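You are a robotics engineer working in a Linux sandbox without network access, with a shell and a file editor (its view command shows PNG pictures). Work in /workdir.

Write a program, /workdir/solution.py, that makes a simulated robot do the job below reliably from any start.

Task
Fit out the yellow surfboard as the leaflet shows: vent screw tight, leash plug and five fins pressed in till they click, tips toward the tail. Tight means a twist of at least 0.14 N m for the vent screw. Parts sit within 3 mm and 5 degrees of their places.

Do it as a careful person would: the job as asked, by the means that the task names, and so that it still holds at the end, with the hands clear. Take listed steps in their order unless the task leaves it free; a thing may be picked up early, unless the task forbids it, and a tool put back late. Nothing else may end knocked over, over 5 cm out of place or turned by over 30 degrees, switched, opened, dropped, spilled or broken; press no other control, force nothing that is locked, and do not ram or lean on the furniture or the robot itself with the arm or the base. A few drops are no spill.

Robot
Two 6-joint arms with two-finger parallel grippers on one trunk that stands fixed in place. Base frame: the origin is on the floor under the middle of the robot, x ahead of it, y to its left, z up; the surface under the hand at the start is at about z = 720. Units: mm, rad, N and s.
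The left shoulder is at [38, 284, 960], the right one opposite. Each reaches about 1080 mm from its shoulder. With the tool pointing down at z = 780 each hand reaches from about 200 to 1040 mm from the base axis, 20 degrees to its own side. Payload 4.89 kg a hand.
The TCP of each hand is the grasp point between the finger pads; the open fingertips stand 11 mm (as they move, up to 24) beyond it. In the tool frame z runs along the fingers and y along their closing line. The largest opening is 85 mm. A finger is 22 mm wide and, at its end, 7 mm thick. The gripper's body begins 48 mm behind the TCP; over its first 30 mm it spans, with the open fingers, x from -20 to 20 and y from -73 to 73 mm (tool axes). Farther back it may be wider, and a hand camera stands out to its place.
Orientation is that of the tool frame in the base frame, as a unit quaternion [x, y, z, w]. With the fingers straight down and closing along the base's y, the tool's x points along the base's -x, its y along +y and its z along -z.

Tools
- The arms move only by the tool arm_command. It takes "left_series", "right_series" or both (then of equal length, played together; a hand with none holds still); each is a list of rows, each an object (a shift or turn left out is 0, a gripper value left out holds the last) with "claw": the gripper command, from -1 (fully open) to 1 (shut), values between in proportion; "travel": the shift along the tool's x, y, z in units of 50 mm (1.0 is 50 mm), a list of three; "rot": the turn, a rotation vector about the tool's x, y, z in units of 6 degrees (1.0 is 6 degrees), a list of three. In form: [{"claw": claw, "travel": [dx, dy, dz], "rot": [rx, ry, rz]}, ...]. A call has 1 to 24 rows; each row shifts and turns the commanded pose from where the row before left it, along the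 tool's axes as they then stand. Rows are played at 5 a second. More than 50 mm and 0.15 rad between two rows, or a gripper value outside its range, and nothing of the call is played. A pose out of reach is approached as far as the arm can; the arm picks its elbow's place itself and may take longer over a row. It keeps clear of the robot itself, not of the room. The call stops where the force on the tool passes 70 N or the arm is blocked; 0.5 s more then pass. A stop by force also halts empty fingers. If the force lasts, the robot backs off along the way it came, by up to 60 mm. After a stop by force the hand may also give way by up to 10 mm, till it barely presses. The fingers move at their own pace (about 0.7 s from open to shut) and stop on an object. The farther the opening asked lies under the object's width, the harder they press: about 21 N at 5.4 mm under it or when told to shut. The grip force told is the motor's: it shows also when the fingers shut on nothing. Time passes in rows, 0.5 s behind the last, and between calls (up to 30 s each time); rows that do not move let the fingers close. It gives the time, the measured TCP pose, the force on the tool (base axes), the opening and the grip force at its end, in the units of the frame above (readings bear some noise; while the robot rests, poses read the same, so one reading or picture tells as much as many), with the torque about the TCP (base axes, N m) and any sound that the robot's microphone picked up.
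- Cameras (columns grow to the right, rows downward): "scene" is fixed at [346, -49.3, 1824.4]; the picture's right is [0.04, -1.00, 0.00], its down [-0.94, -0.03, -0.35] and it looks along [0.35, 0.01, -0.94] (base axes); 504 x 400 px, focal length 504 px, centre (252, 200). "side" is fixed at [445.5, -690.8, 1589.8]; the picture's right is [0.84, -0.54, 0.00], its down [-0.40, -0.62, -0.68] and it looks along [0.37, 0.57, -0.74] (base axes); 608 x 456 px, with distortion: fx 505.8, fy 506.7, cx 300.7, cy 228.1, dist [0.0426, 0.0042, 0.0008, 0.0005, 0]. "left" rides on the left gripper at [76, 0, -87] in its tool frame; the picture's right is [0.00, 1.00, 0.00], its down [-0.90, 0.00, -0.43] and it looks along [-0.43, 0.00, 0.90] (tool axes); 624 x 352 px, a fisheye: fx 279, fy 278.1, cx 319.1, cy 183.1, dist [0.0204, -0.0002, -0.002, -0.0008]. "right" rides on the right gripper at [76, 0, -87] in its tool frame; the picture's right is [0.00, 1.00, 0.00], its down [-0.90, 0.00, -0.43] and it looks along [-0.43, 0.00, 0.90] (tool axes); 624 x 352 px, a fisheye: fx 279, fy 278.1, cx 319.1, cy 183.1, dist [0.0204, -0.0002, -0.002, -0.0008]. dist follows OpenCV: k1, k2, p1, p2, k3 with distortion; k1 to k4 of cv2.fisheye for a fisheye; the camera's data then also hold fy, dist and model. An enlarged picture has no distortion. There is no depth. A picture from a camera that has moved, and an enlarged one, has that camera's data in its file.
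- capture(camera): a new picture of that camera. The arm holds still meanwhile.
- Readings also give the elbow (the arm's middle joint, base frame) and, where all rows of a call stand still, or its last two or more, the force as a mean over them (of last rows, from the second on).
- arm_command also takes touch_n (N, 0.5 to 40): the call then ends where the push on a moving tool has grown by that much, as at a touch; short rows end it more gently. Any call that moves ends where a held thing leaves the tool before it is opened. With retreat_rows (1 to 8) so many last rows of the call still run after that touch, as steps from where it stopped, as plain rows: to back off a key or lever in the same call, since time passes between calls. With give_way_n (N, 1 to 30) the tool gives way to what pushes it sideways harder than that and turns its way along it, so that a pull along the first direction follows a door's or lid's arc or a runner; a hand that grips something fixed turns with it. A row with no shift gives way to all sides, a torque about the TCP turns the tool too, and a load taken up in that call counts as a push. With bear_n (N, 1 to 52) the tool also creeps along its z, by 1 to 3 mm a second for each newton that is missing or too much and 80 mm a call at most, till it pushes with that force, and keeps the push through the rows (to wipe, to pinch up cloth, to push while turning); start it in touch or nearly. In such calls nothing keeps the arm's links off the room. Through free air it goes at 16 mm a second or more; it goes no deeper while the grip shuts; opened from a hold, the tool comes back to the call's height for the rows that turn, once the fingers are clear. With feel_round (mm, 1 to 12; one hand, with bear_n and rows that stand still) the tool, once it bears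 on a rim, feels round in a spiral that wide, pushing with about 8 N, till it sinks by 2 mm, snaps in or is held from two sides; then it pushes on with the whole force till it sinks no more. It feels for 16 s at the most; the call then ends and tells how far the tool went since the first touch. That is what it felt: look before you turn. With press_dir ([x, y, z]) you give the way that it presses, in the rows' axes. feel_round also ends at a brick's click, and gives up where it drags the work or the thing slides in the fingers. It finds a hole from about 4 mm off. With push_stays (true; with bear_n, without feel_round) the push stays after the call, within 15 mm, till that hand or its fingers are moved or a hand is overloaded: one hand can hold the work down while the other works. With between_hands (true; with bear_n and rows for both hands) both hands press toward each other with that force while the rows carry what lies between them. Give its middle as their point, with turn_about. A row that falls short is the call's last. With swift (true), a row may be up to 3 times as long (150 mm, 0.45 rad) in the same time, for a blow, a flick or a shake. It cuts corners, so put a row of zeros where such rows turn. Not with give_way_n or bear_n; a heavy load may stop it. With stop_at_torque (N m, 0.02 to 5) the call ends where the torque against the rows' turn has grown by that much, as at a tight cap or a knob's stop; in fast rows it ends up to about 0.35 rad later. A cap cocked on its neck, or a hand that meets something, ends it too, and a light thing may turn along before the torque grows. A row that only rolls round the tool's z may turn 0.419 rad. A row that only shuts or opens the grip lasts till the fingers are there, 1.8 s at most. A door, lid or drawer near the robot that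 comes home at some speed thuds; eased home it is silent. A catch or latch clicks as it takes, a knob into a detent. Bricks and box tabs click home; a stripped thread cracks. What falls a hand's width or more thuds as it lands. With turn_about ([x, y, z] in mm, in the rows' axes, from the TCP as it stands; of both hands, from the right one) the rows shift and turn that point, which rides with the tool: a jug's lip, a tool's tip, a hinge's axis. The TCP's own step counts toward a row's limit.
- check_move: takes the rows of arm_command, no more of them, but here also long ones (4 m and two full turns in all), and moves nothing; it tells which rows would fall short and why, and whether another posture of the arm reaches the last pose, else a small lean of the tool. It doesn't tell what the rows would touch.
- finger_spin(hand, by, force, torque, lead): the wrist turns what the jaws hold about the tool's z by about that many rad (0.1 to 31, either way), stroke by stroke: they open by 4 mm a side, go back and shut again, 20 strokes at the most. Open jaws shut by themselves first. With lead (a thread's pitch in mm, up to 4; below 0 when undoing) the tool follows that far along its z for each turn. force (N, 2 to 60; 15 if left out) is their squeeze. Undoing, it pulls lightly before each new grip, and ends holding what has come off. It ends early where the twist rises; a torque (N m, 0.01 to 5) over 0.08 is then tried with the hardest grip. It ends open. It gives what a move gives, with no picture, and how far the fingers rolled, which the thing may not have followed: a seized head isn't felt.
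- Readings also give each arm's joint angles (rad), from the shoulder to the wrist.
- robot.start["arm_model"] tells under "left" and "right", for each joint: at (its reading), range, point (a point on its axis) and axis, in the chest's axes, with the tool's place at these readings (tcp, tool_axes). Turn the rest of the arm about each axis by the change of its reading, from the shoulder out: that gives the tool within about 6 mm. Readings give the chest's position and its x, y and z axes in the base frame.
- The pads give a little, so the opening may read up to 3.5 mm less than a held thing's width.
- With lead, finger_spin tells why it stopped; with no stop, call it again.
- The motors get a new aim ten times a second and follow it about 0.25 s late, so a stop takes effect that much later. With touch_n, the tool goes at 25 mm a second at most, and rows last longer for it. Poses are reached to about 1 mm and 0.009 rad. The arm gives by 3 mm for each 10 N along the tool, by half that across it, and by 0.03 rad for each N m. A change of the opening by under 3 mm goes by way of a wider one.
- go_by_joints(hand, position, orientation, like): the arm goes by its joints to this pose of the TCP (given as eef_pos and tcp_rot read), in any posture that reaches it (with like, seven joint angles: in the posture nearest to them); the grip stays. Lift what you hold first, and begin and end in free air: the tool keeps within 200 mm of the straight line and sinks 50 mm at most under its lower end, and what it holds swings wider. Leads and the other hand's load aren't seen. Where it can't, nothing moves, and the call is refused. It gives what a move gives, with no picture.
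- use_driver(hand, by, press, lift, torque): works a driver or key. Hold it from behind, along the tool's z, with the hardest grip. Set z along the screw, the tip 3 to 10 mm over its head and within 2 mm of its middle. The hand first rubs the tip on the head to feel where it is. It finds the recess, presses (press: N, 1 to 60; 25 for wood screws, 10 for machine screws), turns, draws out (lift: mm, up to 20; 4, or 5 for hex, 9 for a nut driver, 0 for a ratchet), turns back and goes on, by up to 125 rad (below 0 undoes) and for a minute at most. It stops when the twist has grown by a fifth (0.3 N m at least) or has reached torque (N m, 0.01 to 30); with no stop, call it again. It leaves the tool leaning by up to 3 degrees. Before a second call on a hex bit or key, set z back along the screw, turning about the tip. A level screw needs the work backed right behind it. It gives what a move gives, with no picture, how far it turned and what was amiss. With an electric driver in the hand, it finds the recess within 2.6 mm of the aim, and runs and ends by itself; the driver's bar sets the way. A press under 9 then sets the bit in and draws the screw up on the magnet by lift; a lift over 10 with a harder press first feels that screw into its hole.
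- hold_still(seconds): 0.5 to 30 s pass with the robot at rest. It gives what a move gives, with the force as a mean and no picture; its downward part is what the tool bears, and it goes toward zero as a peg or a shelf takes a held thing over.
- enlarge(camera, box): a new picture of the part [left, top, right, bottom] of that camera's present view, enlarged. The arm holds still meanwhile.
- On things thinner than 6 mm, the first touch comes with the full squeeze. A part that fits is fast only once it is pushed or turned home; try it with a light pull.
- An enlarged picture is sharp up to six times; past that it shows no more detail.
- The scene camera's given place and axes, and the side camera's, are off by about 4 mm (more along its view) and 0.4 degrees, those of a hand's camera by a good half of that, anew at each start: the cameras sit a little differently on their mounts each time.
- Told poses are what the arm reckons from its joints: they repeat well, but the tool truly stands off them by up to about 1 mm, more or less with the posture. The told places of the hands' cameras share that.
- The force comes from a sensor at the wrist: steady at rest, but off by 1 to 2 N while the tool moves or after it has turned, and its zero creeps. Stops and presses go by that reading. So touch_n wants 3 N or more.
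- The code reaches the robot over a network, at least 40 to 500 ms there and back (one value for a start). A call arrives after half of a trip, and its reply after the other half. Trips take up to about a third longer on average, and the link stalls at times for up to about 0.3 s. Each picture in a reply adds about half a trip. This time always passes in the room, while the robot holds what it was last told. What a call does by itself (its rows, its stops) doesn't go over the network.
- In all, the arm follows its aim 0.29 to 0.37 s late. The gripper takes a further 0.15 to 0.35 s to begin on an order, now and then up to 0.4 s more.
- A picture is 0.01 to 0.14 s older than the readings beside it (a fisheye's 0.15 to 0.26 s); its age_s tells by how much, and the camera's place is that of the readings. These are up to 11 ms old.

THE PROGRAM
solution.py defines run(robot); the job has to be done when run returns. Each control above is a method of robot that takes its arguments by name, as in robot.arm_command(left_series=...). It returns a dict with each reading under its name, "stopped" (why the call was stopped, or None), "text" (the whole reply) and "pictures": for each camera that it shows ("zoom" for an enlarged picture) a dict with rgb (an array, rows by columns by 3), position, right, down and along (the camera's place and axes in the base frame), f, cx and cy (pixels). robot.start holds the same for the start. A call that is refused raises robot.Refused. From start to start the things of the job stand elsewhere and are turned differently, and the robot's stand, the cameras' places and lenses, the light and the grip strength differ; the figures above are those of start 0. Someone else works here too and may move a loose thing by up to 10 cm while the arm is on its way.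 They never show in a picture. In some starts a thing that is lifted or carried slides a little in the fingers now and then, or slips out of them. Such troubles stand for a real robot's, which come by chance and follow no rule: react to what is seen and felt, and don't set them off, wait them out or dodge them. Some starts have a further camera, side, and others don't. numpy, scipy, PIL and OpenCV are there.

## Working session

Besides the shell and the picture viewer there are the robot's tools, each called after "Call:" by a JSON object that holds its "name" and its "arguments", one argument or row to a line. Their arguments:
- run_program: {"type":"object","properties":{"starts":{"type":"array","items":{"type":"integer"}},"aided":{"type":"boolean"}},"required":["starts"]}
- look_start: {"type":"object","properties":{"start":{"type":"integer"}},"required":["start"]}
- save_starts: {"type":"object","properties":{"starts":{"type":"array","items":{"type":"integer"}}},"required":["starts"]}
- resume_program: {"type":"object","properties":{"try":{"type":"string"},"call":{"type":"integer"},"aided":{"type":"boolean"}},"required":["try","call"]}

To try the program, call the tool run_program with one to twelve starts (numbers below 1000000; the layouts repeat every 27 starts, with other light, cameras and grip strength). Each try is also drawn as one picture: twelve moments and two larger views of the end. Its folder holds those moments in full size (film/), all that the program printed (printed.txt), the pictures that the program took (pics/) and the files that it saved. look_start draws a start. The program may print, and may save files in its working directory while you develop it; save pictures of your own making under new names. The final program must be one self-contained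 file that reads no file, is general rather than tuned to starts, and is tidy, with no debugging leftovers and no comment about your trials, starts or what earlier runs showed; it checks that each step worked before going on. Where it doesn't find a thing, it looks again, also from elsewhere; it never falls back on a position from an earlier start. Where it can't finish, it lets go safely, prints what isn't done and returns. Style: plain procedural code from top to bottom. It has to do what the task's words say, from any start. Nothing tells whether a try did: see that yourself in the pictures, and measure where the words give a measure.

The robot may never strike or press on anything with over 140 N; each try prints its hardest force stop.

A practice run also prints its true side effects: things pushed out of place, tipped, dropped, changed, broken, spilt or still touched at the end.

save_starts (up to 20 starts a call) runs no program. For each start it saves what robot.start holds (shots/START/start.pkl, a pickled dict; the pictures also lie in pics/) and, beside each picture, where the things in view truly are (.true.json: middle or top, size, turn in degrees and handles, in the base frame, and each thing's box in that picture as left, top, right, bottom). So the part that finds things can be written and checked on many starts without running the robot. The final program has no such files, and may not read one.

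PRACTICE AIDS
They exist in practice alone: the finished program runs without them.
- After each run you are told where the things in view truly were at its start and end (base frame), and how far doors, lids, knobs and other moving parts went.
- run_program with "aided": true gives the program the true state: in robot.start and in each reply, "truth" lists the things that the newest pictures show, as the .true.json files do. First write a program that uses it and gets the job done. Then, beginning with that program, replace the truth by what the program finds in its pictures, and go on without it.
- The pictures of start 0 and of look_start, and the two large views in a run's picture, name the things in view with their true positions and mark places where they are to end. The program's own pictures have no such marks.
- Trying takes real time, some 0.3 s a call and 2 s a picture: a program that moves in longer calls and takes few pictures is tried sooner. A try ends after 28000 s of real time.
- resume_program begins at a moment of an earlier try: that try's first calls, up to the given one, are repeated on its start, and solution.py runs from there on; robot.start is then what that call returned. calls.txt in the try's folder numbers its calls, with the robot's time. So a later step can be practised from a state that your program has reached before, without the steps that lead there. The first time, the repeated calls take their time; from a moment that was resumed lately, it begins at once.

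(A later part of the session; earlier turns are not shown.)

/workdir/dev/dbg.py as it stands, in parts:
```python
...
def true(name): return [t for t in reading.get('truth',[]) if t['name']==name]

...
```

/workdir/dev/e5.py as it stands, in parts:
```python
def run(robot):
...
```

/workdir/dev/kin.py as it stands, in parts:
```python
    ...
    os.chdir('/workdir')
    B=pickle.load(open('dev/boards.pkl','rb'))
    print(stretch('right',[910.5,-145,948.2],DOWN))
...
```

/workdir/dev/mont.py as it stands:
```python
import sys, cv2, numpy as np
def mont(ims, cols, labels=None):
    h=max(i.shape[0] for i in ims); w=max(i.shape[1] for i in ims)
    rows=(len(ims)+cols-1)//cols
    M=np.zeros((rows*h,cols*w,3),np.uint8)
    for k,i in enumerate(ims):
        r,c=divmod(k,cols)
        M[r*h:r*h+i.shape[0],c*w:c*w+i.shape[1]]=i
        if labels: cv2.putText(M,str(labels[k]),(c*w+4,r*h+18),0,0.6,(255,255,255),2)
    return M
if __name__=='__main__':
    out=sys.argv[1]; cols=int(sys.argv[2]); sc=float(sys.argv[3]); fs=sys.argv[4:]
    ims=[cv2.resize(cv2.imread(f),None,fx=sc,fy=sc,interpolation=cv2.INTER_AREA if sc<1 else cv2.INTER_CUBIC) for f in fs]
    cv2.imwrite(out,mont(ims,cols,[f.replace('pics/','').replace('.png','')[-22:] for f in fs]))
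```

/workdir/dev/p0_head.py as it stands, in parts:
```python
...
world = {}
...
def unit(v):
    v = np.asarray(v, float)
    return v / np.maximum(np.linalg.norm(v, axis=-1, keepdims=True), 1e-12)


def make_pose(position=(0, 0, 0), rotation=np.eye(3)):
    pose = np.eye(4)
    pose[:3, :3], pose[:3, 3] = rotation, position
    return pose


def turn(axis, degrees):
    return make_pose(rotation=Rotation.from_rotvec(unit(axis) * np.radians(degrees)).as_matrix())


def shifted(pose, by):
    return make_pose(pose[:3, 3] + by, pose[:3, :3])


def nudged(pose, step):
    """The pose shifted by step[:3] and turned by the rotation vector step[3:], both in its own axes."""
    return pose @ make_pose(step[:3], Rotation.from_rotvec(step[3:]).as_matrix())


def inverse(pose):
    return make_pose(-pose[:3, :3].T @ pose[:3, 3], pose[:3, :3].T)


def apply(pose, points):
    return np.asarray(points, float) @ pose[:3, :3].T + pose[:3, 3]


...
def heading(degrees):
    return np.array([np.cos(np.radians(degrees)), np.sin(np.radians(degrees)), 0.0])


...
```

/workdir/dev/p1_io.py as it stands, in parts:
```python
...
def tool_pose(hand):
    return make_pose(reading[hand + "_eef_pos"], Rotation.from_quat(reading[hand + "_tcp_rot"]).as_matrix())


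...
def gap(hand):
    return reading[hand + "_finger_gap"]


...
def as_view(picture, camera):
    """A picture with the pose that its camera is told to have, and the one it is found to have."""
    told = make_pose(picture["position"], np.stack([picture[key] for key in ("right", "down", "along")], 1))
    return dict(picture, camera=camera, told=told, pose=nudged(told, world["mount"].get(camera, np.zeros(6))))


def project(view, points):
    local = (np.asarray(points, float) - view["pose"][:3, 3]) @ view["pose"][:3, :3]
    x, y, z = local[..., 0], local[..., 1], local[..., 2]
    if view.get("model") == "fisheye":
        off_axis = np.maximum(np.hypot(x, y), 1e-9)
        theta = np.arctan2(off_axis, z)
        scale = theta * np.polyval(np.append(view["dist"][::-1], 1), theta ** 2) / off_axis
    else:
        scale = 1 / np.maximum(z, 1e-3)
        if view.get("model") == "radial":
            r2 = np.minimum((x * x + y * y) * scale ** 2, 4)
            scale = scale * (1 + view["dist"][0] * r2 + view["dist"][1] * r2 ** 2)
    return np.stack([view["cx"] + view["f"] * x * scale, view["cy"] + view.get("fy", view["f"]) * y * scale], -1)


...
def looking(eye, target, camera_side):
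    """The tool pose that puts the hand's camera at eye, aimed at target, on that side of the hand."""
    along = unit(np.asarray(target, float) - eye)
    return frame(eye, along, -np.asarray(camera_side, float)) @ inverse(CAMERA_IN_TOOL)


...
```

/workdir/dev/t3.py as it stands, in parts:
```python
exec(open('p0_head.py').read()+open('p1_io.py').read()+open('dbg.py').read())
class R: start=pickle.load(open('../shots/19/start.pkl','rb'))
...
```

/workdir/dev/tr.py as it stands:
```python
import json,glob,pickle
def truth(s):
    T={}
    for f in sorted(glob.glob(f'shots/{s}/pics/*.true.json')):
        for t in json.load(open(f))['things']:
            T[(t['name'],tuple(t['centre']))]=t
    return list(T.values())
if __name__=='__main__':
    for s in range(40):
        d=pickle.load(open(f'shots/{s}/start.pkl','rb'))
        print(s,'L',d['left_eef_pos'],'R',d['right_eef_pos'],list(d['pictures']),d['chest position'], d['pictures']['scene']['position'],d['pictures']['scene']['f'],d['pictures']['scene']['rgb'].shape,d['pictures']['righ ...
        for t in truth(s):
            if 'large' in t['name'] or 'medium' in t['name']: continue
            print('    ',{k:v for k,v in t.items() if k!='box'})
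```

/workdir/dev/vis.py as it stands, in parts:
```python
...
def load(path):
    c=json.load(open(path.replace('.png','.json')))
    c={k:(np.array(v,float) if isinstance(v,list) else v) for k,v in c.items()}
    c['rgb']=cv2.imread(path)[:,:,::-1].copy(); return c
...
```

```bash
cd /workdir; ls runs/009*/
```

```text
calL0.pkl
calL1.pkl
calL2.pkl
calL3.pkl
calLz1.pkl
calR0.pkl
calR1.pkl
calR2.pkl
calR3.pkl
calRz1.pkl
calls.txt
film
film.png
fin0.pkl
fin1.pkl
g_edge20.pkl
g_edge45.pkl
g_edge85.pkl
g_face20.pkl
g_face20z.pkl
pics
printed.txt
screw.pkl
screw_own0.pkl
solution.py
```

```bash
cd /workdir/dev; cat > lib.py <<'E'
import os,sys,glob,pickle
D='/workdir/dev/'
sys.path.insert(0,D)
for _f in sorted(glob.glob(D+'p[0-9]_*.py'))+[D+'dbg.py']:
    exec(compile(open(_f).read(),_f,'exec'))
from mont import mont
np.set_printoptions(suppress=True,precision=2,linewidth=200)
def ld(run,n): return pickle.load(open(glob.glob(f'/workdir/runs/{run:03d}_*/{n}.pkl')[0],'rb'))
def tp(d,h): return make_pose(d['reading'][h+'_eef_pos'],Rotation.from_quat(d['reading'][h+'_tcp_rot']).as_matrix())
def save(ims,cols,labels=None,name='m1',scale=1):
    M=mont([np.ascontiguousarray(i[...,::-1]) for i in ims],cols,labels)
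    if scale!=1: M=cv2.resize(M,None,fx=scale,fy=scale,interpolation=cv2.INTER_AREA)
    cv2.imwrite(D+name+'.png',M)
def bright(I,g=.6): return (255*(I/255.)**g).astype(np.uint8)
def rect(view,T,xs,ys):
    A,B=np.meshgrid(xs,ys); u=project(view,apply(T,np.stack([A,B,0*A],-1))).astype(np.float32)
    return cv2.remap(view['rgb'],u[...,0],u[...,1],cv2.INTER_LINEAR)
def grid(I,xs,ys,step=10):
    I=I.copy(); O=I.copy()
    for v in range(int(np.ceil(xs.min()/step))*step,int(xs.max())+1,step):
        i=int(np.argmin(abs(xs-v))); O[:,i]=(0,255,255) if v%(5*step) else (255,0,255)
    for v in range(int(np.ceil(ys.min()/step))*step,int(ys.max())+1,step):
        i=int(np.argmin(abs(ys-v))); O[i]=(0,255,255) if v%(5*step) else (255,0,255)
    return (I*.6+O*.4).astype(np.uint8)
E
cat > t4.py <<'E'
exec(open('/workdir/dev/lib.py').read())
ims=[]
for n,ax in (('g_edge85',1),('g_edge45',1),('g_edge20',1),('g_face20',0)):
    d=ld(9,n); T=tp(d,'left'); ex=T[:3,ax]; F=make_pose(T[:3,3],np.stack([ex,T[:3,2],np.cross(ex,T[:3,2])],1))
    xs=np.arange(-85,85,.5) if ax else np.arange(-70,125,.5); ys=np.arange(-200,35,.5)
    ims.append(grid(bright(rect(d['view'],F,xs,ys),.5),xs,ys))
save(ims,4)
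save([bright(ld(9,n)['view']['rgb'],.75)[::-1,::-1] for n in('fin0','fin1','screw','screw_own0')],4,name='m2',scale=.6)
E
python3 t4.py
```

```text
(no output)
```

View /workdir/dev/m1.png

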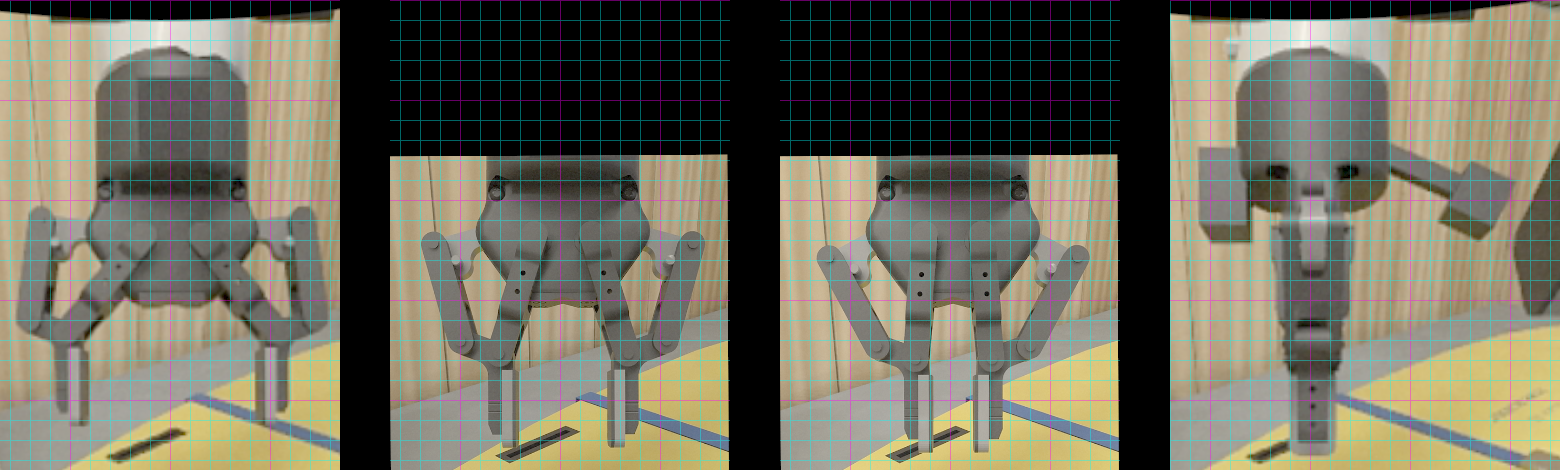

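View /workdir/dev/m2.png

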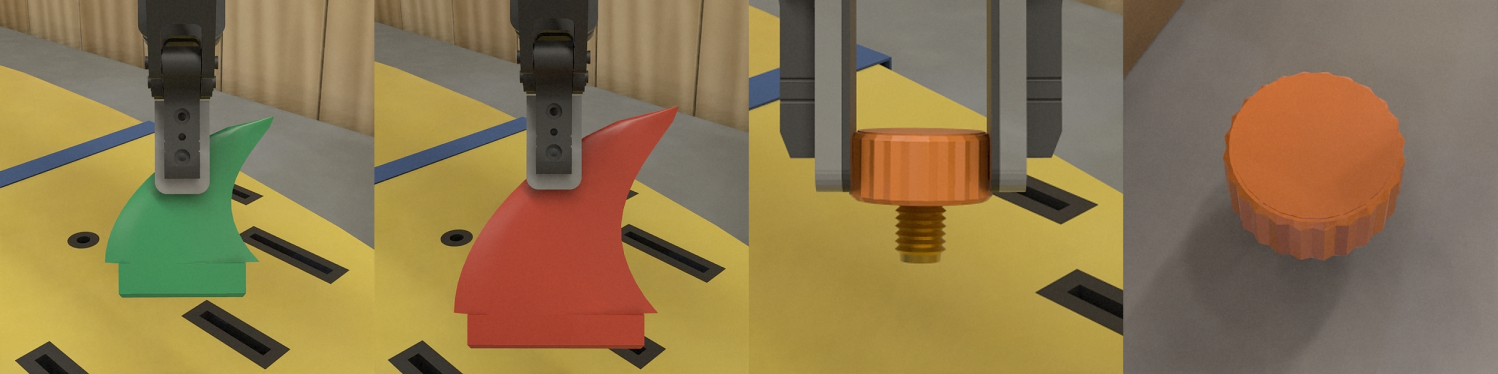

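```bash
cd /workdir/dev
cat > t5.py <<'E'
exec(open('/workdir/dev/lib.py').read())
def edges(view,pts,tan,out,reach):
    img=view.setdefault('soft',cv2.GaussianBlur(view['rgb'].astype(np.float32),(0,0),.8))
    px=project(view,pts); t=unit(project(view,pts+.2*tan)-px); n=t[:,::-1]*[1,-1]
    n*=np.sign(((project(view,pts+.2*out)-px)*n).sum(1))[:,None]
    s=np.arange(-reach-3,reach+3.01,.5); U=(px[:,None]+s[None,:,None]*n[:,None]).astype(np.float32)
    P=cv2.remap(img,U[...,0],U[...,1],cv2.INTER_CUBIC); y=P[...,0]+P[...,1]-2*P[...,2]
    g=y[:,2:]-y[:,:-2]; k=np.clip(g[:,4:-4].argmax(1)+4,1,g.shape[1]-2); i=np.arange(len(px))
    a,b,c=g[i,k-1],g[i,k],g[i,k+1]; d=s[k+1]+.25*(a-c)/np.minimum(a-2*b+c,-1e-3)
    h,w=img.shape[:2]
    ok=(b>12)&(abs(d)<reach)&(px[:,0]>8)&(px[:,0]<w-8)&(px[:,1]>8)&(px[:,1]<h-8)
    return px+d[:,None]*n,n,ok
def model(g):
    u1,u2,v2,u3,v3,u4,l1,l2,l3,w,d0,d4=g; P=[];T=[];O=[]
    for (u,d) in((0,d0),(u4,d4)):
        a=np.linspace(0,2*np.pi,32,endpoint=False); o=np.stack([np.cos(a),np.sin(a),0*a],1)
        P.append(o*d/2+[u,0,0]);O.append(o);T.append(np.cross(Z,o))
    for u,v,l in((u1,0,l1),(u2,v2,l2),(u2,-v2,l2),(u3,v3,l3),(u3,-v3,l3)):
        for o,t,a,b,n in((Y,X,w,l,14),(-Y,X,w,l,14),(X,Y,l,w,6),(-X,Y,l,w,6)):
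            s=np.linspace(-1,1,n)[:,None]*(b/2-3); P.append([u,v,0]+o*a/2+s*t);O.append(o+0*s);T.append(t+0*s)
    return map(np.vstack,(P,T,O))
g0=np.array([83,113,98,238,145,238,68.6,88.5,106.8,24.2,33,25.])
for H,h in(('L','left'),('R','right')):
  for free in(0,1):
    V=[ld(9,f'cal{H}{k}')['view'] for k in range(4)]; VZ=ld(9,f'cal{H}z1')['view']
    x=np.r_[np.zeros(6),780,-17,782,90,g0]
    def B(x): return shifted(turn(Z,x[9]),x[6:9])
    def vv(v,x): return dict(v,pose=nudged(v['told'],x[:6]*[1,1,1,.01,.01,.01]))
    for reach in(8,4,2,2):
        P,T,O=model(x[10:]); E=[edges(vv(v,x),apply(B(x),P),T@B(x)[:3,:3].T,O@B(x)[:3,:3].T,reach) for v in V]
        def res(x):
            P,_,_=model(x[10:]); r=[((project(vv(v,x),apply(B(x),P))-e)*n).sum(1)[ok] for v,(e,n,ok) in zip(V,E)]
            return np.concatenate(r+[(x[10:]-g0)*(.01 if free else 100),[(x[14]-145)*100]])
        r=least_squares(res,x,loss='cauchy',f_scale=reach/6); x=r.x
    print(h,'mount',x[:6],'board',x[6:10],'\n  geo',x[10:],'rms',np.median(abs(r.fun))*1.48,len(r.fun))
    P,T,O=model(x[10:])
    for v in V+[VZ]:
        e,n,ok=edges(vv(v,x),apply(B(x),P),T@B(x)[:3,:3].T,O@B(x)[:3,:3].T,5 if v is VZ else 2)
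        r=least_squares(lambda d:((project(vv(v,x),apply(B(x),P)+[d[0],d[1],0])-e)*n).sum(1)[ok],[0,0],loss='cauchy',f_scale=.3)
        if free: print('     shift',r.x,np.median(abs(r.fun))*1.48,ok.sum())
E
python3 t5.py
```

```text
left mount [ 0.87 -1.54 -0.72 -0.36  0.39 -0.26] board [780.42 -16.96 782.22  90.03] 
  geo [ 83.   113.    98.   238.   145.   238.    68.6   88.5  106.8   23.89  33.    25.  ] rms 0.20665010614221468 775
left mount [ 0.69 -1.63 -0.82 -0.4   0.47 -0.32] board [780.47 -16.74 782.32  90.06] 
  geo [ 82.8  112.78  97.93 238.   145.   237.87  68.62  88.63 106.97  23.89  32.18  24.4 ] rms 0.15992758732202128 775
     shift [-0.09  0.07] 0.14579893795796026 240
     shift [-0.04 -0.16] 0.12886239373541872 203
     shift [0.08 0.09] 0.1644192940770308 125
     shift [0.1  0.04] 0.14280444675379275 194
     shift [-0.32  0.19] 0.489864497149709 43
right mount [-2.37  1.86  2.7  -0.11  0.24 -0.18] board [780.56 -18.33 782.73  90.01] 
  geo [ 83.   113.    98.   238.   145.   238.    68.6   88.5  106.8   23.91  33.    25.  ] rms 0.18188114816418993 765
right mount [-2.58  1.72  2.76 -0.15  0.32 -0.17] board [780.55 -18.25 782.71  90.02] 
  geo [ 82.91 112.92  97.98 238.22 145.   238.15  68.71  88.71 107.15  23.91  32.38  24.4 ] rms 0.13174732880186987 765
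     shift [-0.   -0.08] 0.1178464600831551 167
     shift [0.02 0.  ] 0.1358167013125077 206
     shift [-0.01  0.02] 0.15842303168507807 164
     shift [-0.01  0.03] 0.1273722500611739 215
     shift [-0.24  0.53] 0.6303836093484828 40
```

```bash
cd /workdir/dev; python3 - <<'E'
s=open('p1_io.py').read()
s=s.replace('''    return np.stack([view["cx"] + view["f"] * x * scale, view["cy"] + view.get("fy", view["f"]) * y * scale], -1)''',
'''    return np.stack([view["cx"] - 0.5 + view["f"] * x * scale,
                     view["cy"] - 0.5 + view.get("fy", view["f"]) * y * scale], -1)''')
open('p1_io.py','w').write(s)
E
python3 t5.py | tail -18 | awk 'NR==3||NR==9||NR==12||NR==18'
cat > t6.py <<'E'
exec(open('/workdir/dev/lib.py').read())
M=np.array([-2.5,1.8,2.7,-.0015,.0032,-.0017])
import re,subprocess
o=subprocess.run(['python3','t5.py'],capture_output=True,text=True).stdout
m=np.array(re.findall(r'right mount \[(.*?)\]',o)[0].split(),float); M=m*[1,1,1,.01,.01,.01]
ims=[]
for n,ch in(('fin0',1),('fin1',0)):
    d=ld(9,n); v=d['view']; v['pose']=nudged(v['told'],M); T=shifted(tp(d,'left'),[.1,-1.4,.5])
    F=make_pose(T[:3,3],np.stack([-T[:3,0],-T[:3,2],np.cross(T[:3,0],T[:3,2])],1))
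    xs=np.arange(-60,70,.1); ys=np.arange(-100,20,.1)
    I=rect(v,F,xs,ys).astype(np.float32); I=cv2.GaussianBlur(I,(0,0),2)
    f=(I[...,1]-I[...,0]>15) if ch else (I[...,0]>1.8*I[...,1])
    c=max(cv2.findContours(f.astype(np.uint8),cv2.RETR_EXTERNAL,cv2.CHAIN_APPROX_NONE)[0],key=cv2.contourArea)
    p=cv2.approxPolyDP(c,2.2,True)[:,0]*.1+[xs[0],ys[0]]
    print(n,'bbox',p.min(0),p.max(0),np.ptp(p,axis=0)); print(np.round(p,1).tolist())
    pickle.dump(c[:,0]*.1+[xs[0],ys[0]],open(n+'.pkl','wb'))
d=ld(9,'screw'); v=d['view']; v['pose']=nudged(v['told'],M); T=shifted(tp(d,'left'),[.1,-1.4,.5])
F=make_pose(T[:3,3],np.stack([T[:3,1],T[:3,2],T[:3,0]],1)); xs=np.arange(-25,25,.1); ys=np.arange(5,45,.1)
ims.append(grid(bright(rect(v,F,xs,ys),.8),xs,ys,2))
import vis
c=vis.load(glob.glob('/workdir/runs/005*/pics/018_zoom.png')[0]); world['mount']={}; v=as_view(c,'x')
F=make_pose([637,-351,720],np.stack([Y,-Z,-X],1)); xs=np.arange(-25,25,.1); ys=np.arange(-35,5,.1)
ims.append(grid(bright(rect(v,F,xs,ys),.6),xs,ys,2)); save(ims,2)
E
python3 t6.py
```

```text
left mount [ 0.66 -1.79 -0.8  -0.28  0.3  -0.32] board [780.45 -16.74 782.32  90.05] 
     shift [-0.12 -0.16] 0.5026969471884034 43
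right mount [-2.71  1.54  2.79 -0.04  0.2  -0.19] board [780.55 -18.25 782.71  90.02] 
     shift [-0.01  0.11] 0.6880216862265666 40
fin0 bbox [-32.8 -67.1] [37.5  7.5] [70.3 74.6]
[[-25.9, -67.0], [-27.1, -65.6], [-27.2, -53.4], [-27.9, -53.0], [-32.5, -52.7], [-32.8, -52.1], [-32.5, -48.5], [-31.5, -43.8], [-28.6, -36.3], [-25.6, -30.9], [-19.8, -23.1], [-14.7, -17.8], [-12.6, -16.0], [-12.0, -15.9], [-11.6, -21.3], [-10.6, -23.0], [-8.9, -24.2], [-7.4, -24.6], [3.3, -24.7], [6.1, -24.6], [8.3, -23.8], [10.1, -21.8], [10.7, -20.0], [10.9, -0.3], [18.3, 3.3], [35.7, 7.4], [37.3, 7.5], [37.5, 6.9], [35.9, 3.1], [27.9, -7.5], [22.9, -15.4], [21.1, -19.7], [19.6, -27.2], [19.8, -31.8], [20.5, -35.2], [22.1, -39.6], [25.7, -45.9], [30.8, -52.2], [30.5, -52.7], [25.9, -52.8], [25.6, -53.1], [25.6, -65.5], [24.0, -67.1]]
fin1 bbox [-41.4 -90.8] [50.6  9.4] [ 92.  100.2]
[[-35.1, -89.3], [-35.9, -88.3], [-35.9, -76.2], [-36.4, -75.8], [-41.0, -75.4], [-41.4, -75.1], [-41.1, -69.7], [-39.9, -63.3], [-36.8, -54.3], [-32.3, -45.2], [-27.2, -37.4], [-19.1, -27.5], [-12.1, -20.8], [-11.1, -22.7], [-9.8, -24.1], [-7.6, -25.0], [5.7, -25.0], [8.5, -24.2], [10.5, -22.0], [11.0, -20.3], [11.0, -4.2], [11.4, -3.7], [25.7, 3.4], [46.2, 8.6], [50.5, 9.4], [50.6, 8.4], [48.3, 3.2], [37.5, -12.1], [32.5, -20.6], [30.8, -24.4], [30.9, -25.3], [29.8, -28.2], [29.0, -29.3], [27.7, -34.4], [27.1, -38.7], [27.1, -40.3], [27.6, -41.3], [27.7, -45.8], [27.4, -46.4], [28.3, -51.2], [30.6, -57.7], [33.5, -63.5], [37.3, -69.4], [41.8, -74.8], [41.6, -75.3], [36.9, -75.4], [36.5, -75.8], [36.6, -84.7], [37.0, -85.3], [37.0, -88.1], [36.1, -90.0], [34.6, -90.7], [32.6, -90.8], [29.9, -90.1], [22.6, -90.1], [21.4, -89.7], [-34.1, -89.9]]
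```

View /workdir/dev/m1.png

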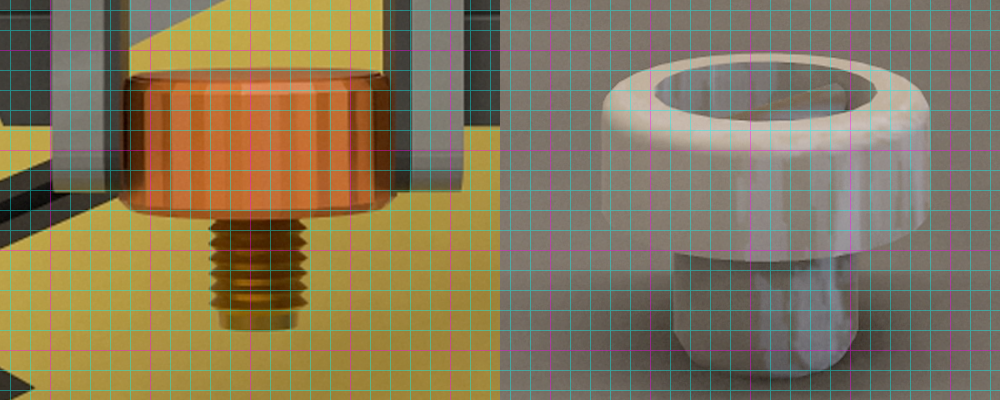

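```bash
cd /workdir/dev; cat > t7.py <<'E'
exec(open('/workdir/dev/lib.py').read())
from tr import truth
A=(pickle.load(open('fin0.pkl','rb'))-[-32.45,-52.7])/[63,60.1]; B=(pickle.load(open('fin1.pkl','rb'))-[-41.2,-75.45])/[83,85]
for z in (0.02,.1,.2,.3,.4,.5,.6,.7,.8,.88,.94,.98):
    print(z,[ (round(P[abs(P[:,1]-z)<.002,0].min(),3),round(P[abs(P[:,1]-z)<.002,0].max(),3)) for P in(A,B)].__repr__().replace('np.float64',''))
world['mount']={}
d=pickle.load(open('../shots/2/start.pkl','rb')); v=as_view(d['pictures']['scene'],'s')
xs=np.arange(-60,560,.7); ys=np.arange(-260,260,.7)
I=grid(rect(v,shifted(turn(Z,90),[776,32,782]),xs,ys),xs,ys,20)
os.chdir('/workdir')
Bd=pickle.load(open('dev/boards.pkl','rb'))
import collections; C=collections.defaultdict(list)
for s in range(40):
    d=pickle.load(open(f'shots/{s}/start.pkl','rb'))
    for cn in('scene','side','right','left'):
        v=as_view(d['pictures'][cn],cn); h,w=v['rgb'].shape[:2]
        import json
        pts=[]
        for t in json.load(open(f'shots/{s}/pics/000_{cn}.true.json'))['things']:
            c=np.array(t['centre']); 
            if t['name']=='fin holder': c=c+heading(t['yaw'])*80+[0,0,11]
            elif t['name']=='leaflet': continue
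            elif 'fin' in t['name']: c=c+[0,0,-5]
            pts.append((t['name'],c))
        pts+=[('yellow',np.r_[Bd[s%27][0]+[45,60],782]),('table',np.array([1000,100,720.]))]
        for n,c in pts:
            u=project(v,c).round().astype(int)
            if 3<u[0]<w-3 and 3<u[1]<h-3: C[n].append(v['rgb'][u[1]-1:u[1]+2,u[0]-1:u[0]+2].reshape(-1,3).mean(0))
P=np.full((742,742,3),255,np.uint8)
for g in np.arange(-2,2.1,.5):
    k=int(371+g*170); P[k,:]=200; P[:,k]=200
for (n,c),col in zip(sorted(C.items()),[(150,100,50),(0,0,255),(0,200,200),(255,0,0),(0,160,0),(100,100,100),(255,130,0),(220,220,0)]):
    c=np.array(c)+4; print(n,len(c),np.median(c,0))
    for r,g,b in c: cv2.circle(P,(int(371+170*np.log(r/g)),int(371-170*np.log(b/g))),2,col,-1)
save([I,P],2,scale=.85)
E
python3 t7.py
```

```text
0.02 [((-0.004), (0.996)), ((-0.002), (0.99))]
0.1 [((0.006), (0.934)), ((0.007), (0.928))]
0.2 [((0.031), (0.877)), ((0.034), (0.871))]
0.3 [((0.075), (0.839)), ((0.077), (0.835))]
0.4 [((0.134), (0.828)), ((0.135), (0.829))]
0.5 [((0.207), (0.84)), ((0.208), (0.834))]
0.6 [((0.302), (0.871)), ((0.301), (0.869))]
0.7 [((0.685), (0.926)), ((0.629), (0.92))]
0.8 [((0.687), (0.993)), ((0.63), (0.988))]
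0.88 [((0.696), (1.052)), ((0.701), (1.047))]
0.94 [((0.831), (1.09)), ((0.849), (1.086))]
0.98 [((0.996), (1.107)), ((1.016), (1.104))]
fin holder 136 [176.44 135.39  84.94]
large fin 320 [48.89 61.28 82.28]
leash plug 160 [147.67 138.44 120.39]
medium fin 320 [121.56  49.39  31.06]
small fin 160 [67.22 89.78 51.72]
table 159 [108.67 102.22  77.78]
vent screw 160 [168.    90.61  39.94]
yellow 160 [191.83 160.28  63.94]
```

View /workdir/dev/m1.png

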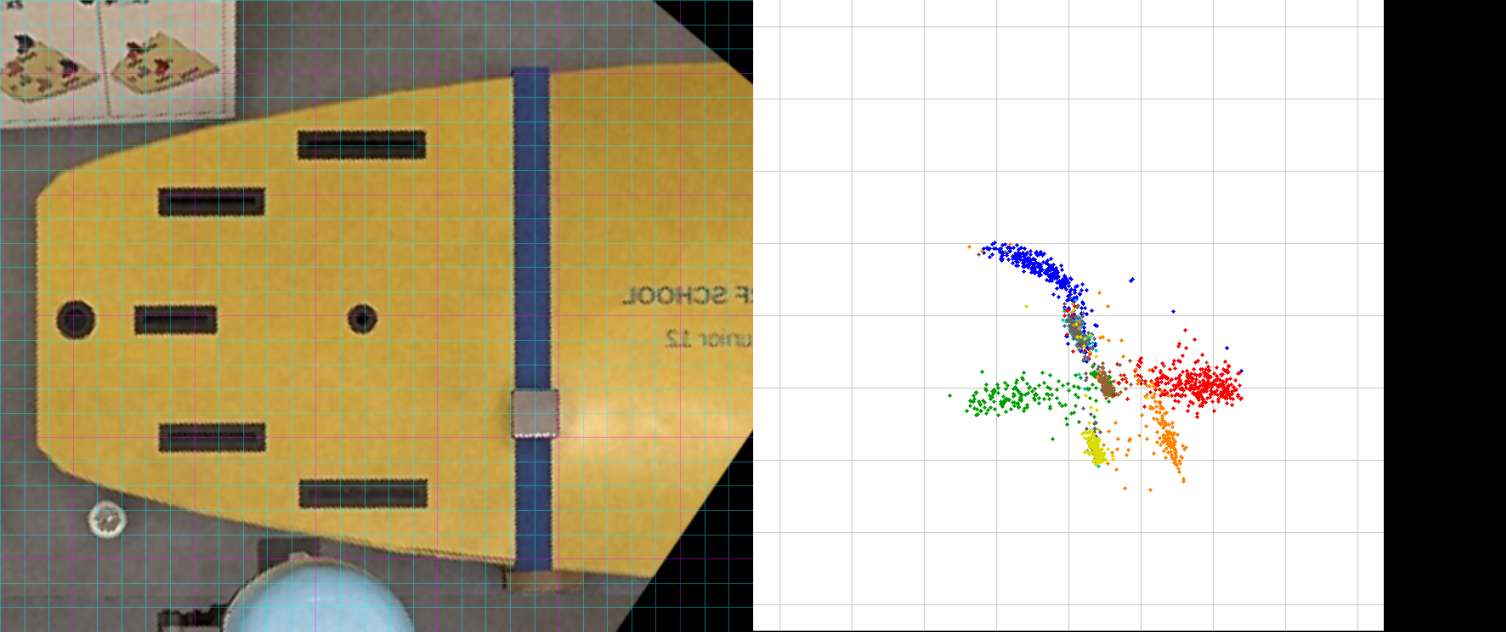

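```bash
cd /workdir/dev
cat > p2_shapes.py <<'E'

# ---------------------------------------------------------------- shapes of the things
# Board frame: origin in the leash socket on the deck, x toward the tail, z up.
# Part frames: origin on the face that seats on the deck, z up; x toward a fin's tip or along the plug's bar.

TABLE_Z, HOLDER_TOP, DECK_Z = 720.0, 742.0, 782.0
TAB_DEPTH = 14.0
FINS = {"small fin": (52.0, 60.0), "medium fin": (72.0, 85.0), "large fin": (90.0, 102.0)}  # tab length, height
ROUNDS = {"vent screw": (13.7, 14.0, 4.7, 11.0), "leash plug": (16.0, 12.0, 9.0, 13.0)}  # head r, h; shank r, length
STEPS = [("vent screw", -238, 0), ("leash plug", 0, 0), ("small fin", -83, 0), ("medium fin", -113, 98),
         ("medium fin", -113, -98), ("large fin", -238, 145), ("large fin", -238, -145)]
HOLDER_SLOTS = [("small fin", -100), ("medium fin", -50), ("medium fin", 0), ("large fin", 50), ("large fin", 100)]
HOLDER_SIZE, HOLDER_SLOT_X = (190.0, 250.0), -26.0
BOARD_RAIL = [(31, 102), (10, 122), (-30, 137), (-110, 158), (-200, 176), (-300, 193), (-540, 212), (-1200, 212)]
# Height, leading edge and trailing edge of a blade, as shares of its height and of its root's length.
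BLADE = np.array([[0, -0.003, 1.005], [0.1, 0.007, 0.931], [0.2, 0.033, 0.874], [0.3, 0.076, 0.837],
                  [0.4, 0.135, 0.828], [0.5, 0.208, 0.837], [0.6, 0.302, 0.87], [0.7, 0.418, 0.923],
                  [0.8, 0.56, 0.99], [0.88, 0.70, 1.05], [0.94, 0.84, 1.088], [1, 1.08, 1.108]])


def ring(radius, z, count=32):
    angles = np.linspace(0, 2 * np.pi, count, endpoint=False)
    return np.stack([radius * np.cos(angles), radius * np.sin(angles), np.full(count, float(z))], 1)


def plate(length, width, z):
    return np.array([[x * length / 2, y * width / 2, z] for x, y in ((1, 1), (-1, 1), (-1, -1), (1, -1))], float)


def blade_edges(kind, z):
    """x of the leading and of the trailing edge at this height over the root."""
    tab, height = FINS[kind]
    return [(np.interp(z / height, BLADE[:, 0], BLADE[:, k]) - 0.5) * (tab + 11) for k in (1, 2)]


def make_shape(kind):
    """A part as a list of convex pieces, each given by its corners."""
    if kind in FINS:
        tab, height = FINS[kind]
        sections = []
        for share in BLADE[:, 0]:
            front, rear = blade_edges(kind, share * height)
            sections.append(np.array([[front + along * (rear - front), side * wide * (3.5 - 1.5 * share), share * height]
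                                      for along, wide in ((0, 0.1), (0.08, 0.7), (0.35, 1), (1, 0.1)) for side in (1, -1)]))
        foot = np.vstack([plate(tab, 7, 0), plate(tab, 7, 1.2 - TAB_DEPTH), plate(tab - 2.4, 4.6, -TAB_DEPTH)])
        return [foot] + [np.vstack(pair) for pair in zip(sections, sections[1:])]
    radius, height, shank, length = ROUNDS[kind]
    if kind == "vent screw":
        return [np.vstack([ring(radius - 0.8, 0), ring(radius, 1), ring(radius, height - 1), ring(radius - 0.8, height)]),
                np.vstack([ring(shank, 0), ring(shank, 2 - length), ring(3.9, -length)])]
    return [np.vstack([ring(radius, 0), ring(radius, height - 2), ring(radius - 0.6, height - 0.6), ring(radius - 2, height)]),
            np.vstack([ring(shank, 0), ring(shank, 2 - length), ring(shank - 1.6, -length)])]


def make_flange(kind):
    if kind in FINS:
        return plate(FINS[kind][0] + 16.7, 23.9, 0)
    return ring(12.2 if kind == "vent screw" else 16.15, 0)


SHAPES = {kind: make_shape(kind) for kind in (*FINS, *ROUNDS)}
FLANGES = [make_flange(kind) + [x, y, 0] for kind, x, y in STEPS]


def seat(step, hand=None):
    """Where the part of a step belongs, as that hand reckons it."""
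    _, x, y = STEPS[step]
    return world["board_by"].get(hand, world["board"]) @ make_pose([x, y, 0])


# ---------------------------------------------------------------- shape of the robot, as balls (x, y, z, radius)

def fingertip(width):
    """How far the fingertips stand beyond the TCP at this opening."""
    return float(np.interp(width, [0, 20, 32, 45, 65, 85], [24, 24, 23.2, 21.8, 17.6, 11]))


def bar(start, end, radius, spacing=1.3):
    count = int(np.ceil(np.linalg.norm(np.subtract(end, start)) / (spacing * radius))) + 1
    return np.column_stack([np.linspace(start, end, count), np.full(count, float(radius))])


def hand_balls(width):
    """The hand in its tool frame; the fourth number of a ball is its radius."""
    half, tip = width / 2, fingertip(width)
    knuckle = np.interp(width, [0, 20, 45, 85], [-68, -72, -79, -92])
    bars = [bar([0, 0, -112], [0, 0, -150], 41), bar([0, -20, -84], [0, 20, -84], 24), bar([0, -12, -63], [0, 12, -63], 17),
            bar([-40, 0, -95], [-40, 0, -110], 21), bar([40, 0, -120], [70, 0, -105], 10), bar([85, 0, -100], [85, 0, -100], 23)]
    for side in (1, -1):
        for x in (-7.5, 0, 7.5):
            bars.append(bar([x, side * (half + 3.5), tip - 3.5], [x, side * (half + 3.5), tip - 36], 3.5, 1.6))
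        for x in (-3, 3):
            bars.append(bar([x, side * (half + 8.5), tip - 11], [x, side * (half + 8.5), tip - 38], 5))
        for x in (-7, 7):
            bars.append(bar([x, side * (half + 9), tip - 45], [x, side * (half + 23), tip - 48], 8.5))
            bars.append(bar([x * 1.6, side * (half + 8), tip - 52], [x * 1.6, side * 15, -72], 8))
        bars.append(bar([0, side * (half + 25), tip - 50], [0, side * 63, knuckle], 10))
    return np.vstack(bars)


def placed(pose, balls):
    return np.column_stack([apply(pose, balls[:, :3]), balls[:, 3]])


def arm_balls(corners):
    """Upper arm, forearm and wrist between the arm's corner points."""
    _, shoulder_end, elbow, wrist_start, wrist_bend, centre, flange = corners
    aside, ahead, along = unit(wrist_bend - wrist_start), unit(centre - wrist_bend), unit(flange - centre)
    return np.vstack([bar(corners[0], shoulder_end, 65), bar(shoulder_end, elbow, 70), bar(elbow, wrist_start, 50, 1),
                      bar(wrist_start - 20 * aside, wrist_bend, 50), bar(wrist_bend - 20 * ahead, centre, 50),
                      bar(centre - 20 * along, flange - 25 * along, 50)])


def hand_now(hand):
    return placed(tool_pose(hand), hand_balls(gap(hand)))

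E
cat > p3_fit.py <<'E'

# ---------------------------------------------------------------- fitting shapes to pictures

def ramp(values, low, high):
    return np.clip((values - low) / (high - low), 0, 1)


def evidence(view, kind):
    """A picture that is about 1 on things of this colour and 0 beside them; for the pale plug, the log colours."""
    store = view.setdefault("evidence", {})
    if kind not in store:
        rgb = cv2.GaussianBlur(view["rgb"].astype(np.float32), (0, 0), 0.8) + 5
        logs = np.log(rgb)
        red, blue = logs[..., 0] - logs[..., 1], logs[..., 2] - logs[..., 1]
        orange = ramp(-blue / np.maximum(red, 0.1), 0.6, 0.9)
        if kind == "socket":
            yellow = rgb[..., 0] + rgb[..., 1] - 2 * rgb[..., 2]
            image = 1 - yellow / max(np.percentile(yellow, 90), 40)
        else:
            image = {"board": lambda: ramp(-blue, 0.45, 0.75) * ramp(-blue - 2.4 * red, 0, 0.15),
                     "holder": lambda: ramp(red, 0.12, 0.24) * ramp(-blue, 0.2, 0.4) * (1 - ramp(-blue - 2.4 * red, 0, 0.15)),
                     "vent screw": lambda: ramp(red, 0.27, 0.62) * orange,
                     "small fin": lambda: ramp(-red, 0, 0.3) * ramp(-blue, 0, 0.25),
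                     "medium fin": lambda: ramp(red, 0.35, 0.75) * (1 - orange),
                     "large fin": lambda: ramp(blue - red, 0.15, 0.55) * ramp(blue, 0, 0.2),
                     "leash plug": lambda: 2.5 * logs}[kind]()
        store[kind] = np.float32(image)
    return store[kind]


def sample(image, pixels):
    pixels = np.float32(pixels)
    flat = pixels.reshape(len(pixels), -1, 2)
    values = cv2.remap(image, flat[..., 0], flat[..., 1], cv2.INTER_LINEAR, borderMode=cv2.BORDER_REPLICATE)
    return values.reshape(pixels.shape[:-1] + image.shape[2:])


def pixel_size(view, point):
    return np.linalg.norm(point - view["pose"][:3, 3]) / view["f"]


def in_picture(view, pixels, border=4):
    height, width = view["rgb"].shape[:2]
    inside = (pixels > border).all(-1) & (pixels < [width - 1 - border, height - 1 - border]).all(-1)
    if view.get("model") == "fisheye":
        inside &= np.linalg.norm(pixels - [view["cx"], view["cy"]], axis=-1) < 1.05 * view["f"]
    return inside


def draw_pieces(view, pieces, pose, mask):
    for piece in pieces:
        corners = np.clip(project(view, apply(pose, piece)), -3000, 3000)
        cv2.fillConvexPoly(mask, cv2.convexHull(np.int32(np.round(corners * 8))), 1, shift=3)
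    return mask


def blank(view):
    return np.zeros(view["rgb"].shape[:2], np.uint8)


def draw_balls(view, balls, mask, margin=1.5):
    ahead = balls[(balls[:, :3] - view["pose"][:3, 3]) @ view["pose"][:3, 2] > balls[:, 3] + 10]
    pixels = project(view, ahead[:, :3])
    rims = project(view, ahead[:, :3] + (ahead[:, 3:] + margin) * view["pose"][:3, 0])
    for pixel, radius in zip(np.clip(pixels, -3000, 3000), np.linalg.norm(rims - pixels, axis=1)):
        cv2.circle(mask, (int(pixel[0]), int(pixel[1])), int(min(radius, 2000)) + 1, 1, -1)
    return mask


def outline(view, pieces, pose, spacing=2.0):
    """Points on a thing's outline, in its own frame, and the outward directions there in the picture."""
    gap_px = max(2.0, spacing / pixel_size(view, pose[:3, 3]))
    points, normals = [], []
    for piece in pieces:
        pixels = project(view, apply(pose, piece))
        hull = cv2.convexHull(np.float32(pixels), returnPoints=False)[:, 0]
        hull = np.append(hull, hull[0])
        sides = np.diff(pixels[hull], axis=0)
        run = np.append(0, np.cumsum(np.linalg.norm(sides, axis=1)))
        at = np.arange(0.5, min(run[-1] / gap_px, 500)) * gap_px
        points.append(np.stack([np.interp(at, run, piece[hull, k]) for k in range(3)], 1))
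        normals.append(unit(sides[np.searchsorted(run, at) - 1][:, ::-1] * [1, -1]))
    points, normals = np.vstack(points), np.vstack(normals)
    beyond = project(view, apply(pose, points)) + 2.5 * normals
    free = sample(draw_pieces(view, pieces, pose, blank(view)), beyond) == 0
    return points[free], normals[free]


def plug_creases(view, pose, spacing):
    """The rim of the plug's cup, or of its shank's end, whichever faces the camera."""
    eye = apply(inverse(pose), view["pose"][:3, 3])
    radius, z = (11.0, 12.0) if eye[2] > 0 else (7.4, -13.0)
    points = ring(radius, z, int(2 * np.pi * radius / spacing))
    if abs(unit(eye)[2]) < 0.25:
        points = points[:0]
    tangents = project(view, apply(pose, points + 0.02 * np.cross(Z, points))) - project(view, apply(pose, points))
    return points, unit(tangents[:, ::-1] * [1, -1])


def edges_of(view, kind, pose, pieces=None, spacing=2.0):
    """The points of a thing's edges that this view can show, with their normals."""
    points, normals = outline(view, SHAPES[kind] if pieces is None else pieces, pose, spacing)
    if kind == "leash plug":
        points, normals = (np.vstack(pair) for pair in zip((points, normals), plug_creases(view, pose, spacing)))
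    pixels = project(view, apply(pose, points))
    shown = in_picture(view, pixels)
    if "hidden" in view and len(points):
        shown &= sample(view["hidden"], pixels) == 0
    return points[shown], normals[shown]


def match_edges(view, kind, pose, reach, pieces=None):
    """Looks across the outline for the real edge. Gives points, normals, the pixels found, and which count."""
    points, normals = edges_of(view, kind, pose, pieces)
    if not len(points):
        return points, normals, normals, np.zeros(0, bool)
    reach_px = max(1.5, reach / pixel_size(view, pose[:3, 3]))
    offsets = np.arange(-np.ceil(reach_px) - 2, np.ceil(reach_px) + 2.1, 0.5)
    pixels = project(view, apply(pose, points))
    across = pixels[:, None] + offsets[:, None] * normals[:, None]
    along = normals[:, None, ::-1] * [1, -1]
    profile = sum(sample(evidence(view, kind), across + k * along) for k in (-1.5, 0, 1.5)) / 3
    drop = profile[:, :-6] - profile[:, 6:]
    if drop.ndim == 3:
        drop = np.linalg.norm(drop, axis=2) / np.sqrt(3)
    offsets = offsets[3:-3]
    peak = np.zeros_like(drop)
    peak[:, 1:-1] = drop[:, 1:-1] * ((drop[:, 1:-1] >= drop[:, :-2]) & (drop[:, 1:-1] > drop[:, 2:]))
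    best = np.clip((np.minimum(peak, 0.5) * (1 - 0.6 * (offsets / offsets[-1]) ** 2)).argmax(1), 1, len(offsets) - 2)
    index = np.arange(len(points))
    before, top, after = (drop[index, best + k] for k in (-1, 0, 1))
    found = offsets[best] + np.clip(0.25 * (before - after) / np.minimum(before - 2 * top + after, -1e-4), -0.5, 0.5)
    return points, normals, pixels + found[:, None] * normals, peak[index, best] > (0.1 if profile.ndim == 3 else 0.17)


def misfit(view, pose, match):
    """Distances in mm from the outline to the edges that were found."""
    points, normals, found, good = match
    return ((project(view, apply(pose, points[good])) - found[good]) * normals[good]).sum(1) * pixel_size(view, pose[:3, 3])


def support(views, kind, pose, pieces=None):
    """The share of the outline in view that has an edge right under it, and how many points are in view."""
    hits = count = 0
    for view in views:
        tolerance = max(0.6, 1.2 * pixel_size(view, pose[:3, 3]))
        match = match_edges(view, kind, pose, 1.5 * tolerance, pieces)
        hits += np.sum(np.abs(misfit(view, pose, match)) < tolerance)
        count += len(match[0])
    return hits / max(count, 1), count


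def refine(views, kind, pose, freedom, reach, pieces=None):
    """Draws a pose onto the edges. freedom tells how far it may be off along and about its axes (mm, degrees)."""
    scale = np.array(freedom, float) * np.repeat([1, np.pi / 180], 3)
    start, step = pose, np.zeros(6)
    for reach_now in np.geomspace(reach, 0.7, 5):
        matches = [match_edges(view, kind, pose, reach_now, pieces) for view in views]
        for _ in range(3):
            errors = [np.concatenate([misfit(view, nudged(start, (step + probe) * scale), match)
                                      for view, match in zip(views, matches)])
                      for probe in np.vstack([np.zeros(6), 1e-3 * np.eye(6)])]
            slope = (np.array(errors[1:]) - errors[0]) / 1e-3
            noise = max(0.3, reach_now / 3)
            weight = 0.3 / (noise ** 2 + errors[0] ** 2)
            step -= np.linalg.solve((slope * weight) @ slope.T + np.eye(6), slope @ (weight * errors[0]) + step)
        pose = nudged(start, step * scale)
    return pose


def scan(views, kind, turns, places, grain=0.6):
    """Scores a thing's outline in each attitude at each place. Gives (score, pose), the best of each attitude first."""
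    centre = places.mean(0)
    slopes = []
    for view in views:
        blur = max(1.0, 1.5 * grain / pixel_size(view, centre))
        soft = cv2.GaussianBlur(evidence(view, kind), (0, 0), blur)
        soft = soft.reshape(soft.shape[:2] + (-1,))
        slopes.append([np.float32(np.gradient(soft, axis=axis) * 2.5 * blur) for axis in (1, 0)])
    results = []
    for attitude in turns:
        total, count = np.zeros(len(places)), 0
        pose = shifted(attitude, centre)
        for view, (by_column, by_row) in zip(views, slopes):
            points, normals = edges_of(view, kind, pose, spacing=5 * grain)
            if len(points):
                pixels = project(view, apply(pose, points)) + (project(view, places - centre + pose[:3, 3])
                                                               - project(view, pose[:3, 3]))[:, None]
                du, dv = sample(by_column, pixels), sample(by_row, pixels)
                across = du * normals[:, :1] + dv * normals[:, 1:]
                along = dv * normals[:, :1] - du * normals[:, 1:]
                across = np.abs(across) if kind == "leash plug" else -across
                total += np.clip((across - np.abs(along)).mean(2) / 0.35, 0, 1).sum(1)
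                count += len(points)
        results.append((total.max() / max(count, 10), shifted(attitude, places[total.argmax()])))
    return sorted(results, key=lambda result: -result[0])

E
cat >> lib.py <<'E'
def overlay(view,kind,pose,pieces=None,g=.7,I=None,col=(0,255,255)):
    I=bright(view['rgb'],g).copy() if I is None else I
    p,n=edges_of(view,kind,pose,pieces)
    for u in project(view,apply(pose,p)): cv2.circle(I,(int(u[0]*8),int(u[1]*8)),10,col,-1,cv2.LINE_AA,3)
    return I
def pic(run,name,cam='x'):
    import vis
    world.setdefault('mount',{}); return as_view(vis.load(glob.glob(f'/workdir/runs/{run:03d}_*/pics/{name}.png')[0]),cam)
def pr(T): return f"{T[:3,3].round(1)} x{T[:3,0].round(2)} z{T[:3,2].round(3)}"
E
cat > t8.py <<'E'
exec(open('/workdir/dev/lib.py').read())
ims=[]
def test(v,kind,pose,fr,reach):
    t=time.time(); p=refine([v],kind,pose,fr,reach); print(kind,pr(p),support([v],kind,p),round(time.time()-t,2)); ims.append(overlay(v,kind,p)[::-1,::-1])
v=pic(5,'021_zoom'); test(v,'small fin',shifted(turn(Z,-92),[640,-168,742]),[3,3,3,2,2,2],5)
v=pic(5,'018_zoom'); test(v,'leash plug',shifted(turn(Z,-92),[637,-351,733]),[3,3,3,5,5,0],4)
v=pic(4,'010_zoom'); test(v,'leash plug',shifted(turn(Z,-92),[637,-351,733]),[3,3,3,5,5,0],4)
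v=ld(9,'screw_own0')['view']; test(v,'vent screw',shifted(turn(Z,-92),[601,-219,731]),[3,3,3,5,5,0],4)
v=pic(7,'080_zoom'); test(v,'small fin',shifted(turn(Z,-90),[780,64,800]),[3,1,3,1,5,1],6)
v=pic(7,'081_zoom'); test(v,'small fin',shifted(turn(Z,-90),[780,64,800]),[3,3,3,2,2,2],4)
save(ims,3,scale=.75)
E
python3 t8.py
```

```text
small fin [ 637.9 -166.5  743.3] x[-0.02 -1.   -0.01] z[ 0.01 -0.01  1.  ] (np.float64(0.717391304347826), 138) 1.12
leash plug [ 633.4 -349.5  735.1] x[-0.03 -1.   -0.  ] z[ 0.01 -0.    1.  ] (np.float64(0.9204545454545454), 88) 0.09
leash plug [ 636.7 -349.6  736.3] x[-0.03 -1.   -0.  ] z[-0. -0.  1.] (np.float64(1.0), 88) 0.07
vent screw [ 601.5 -220.5  729.9] x[-0.03 -1.   -0.01] z[ 0.01 -0.01  1.  ] (np.float64(0.7916666666666666), 48) 0.05
small fin [780.7  66.1 802.6] x[ 0.01 -1.   -0.  ] z[-0.01 -0.    1.  ] (np.float64(0.776), 125) 0.1
small fin [779.8  62.9 801.9] x[ 0.01 -1.    0.01] z[-0.01  0.01  1.  ] (np.float64(0.6481481481481481), 162) 0.09
```

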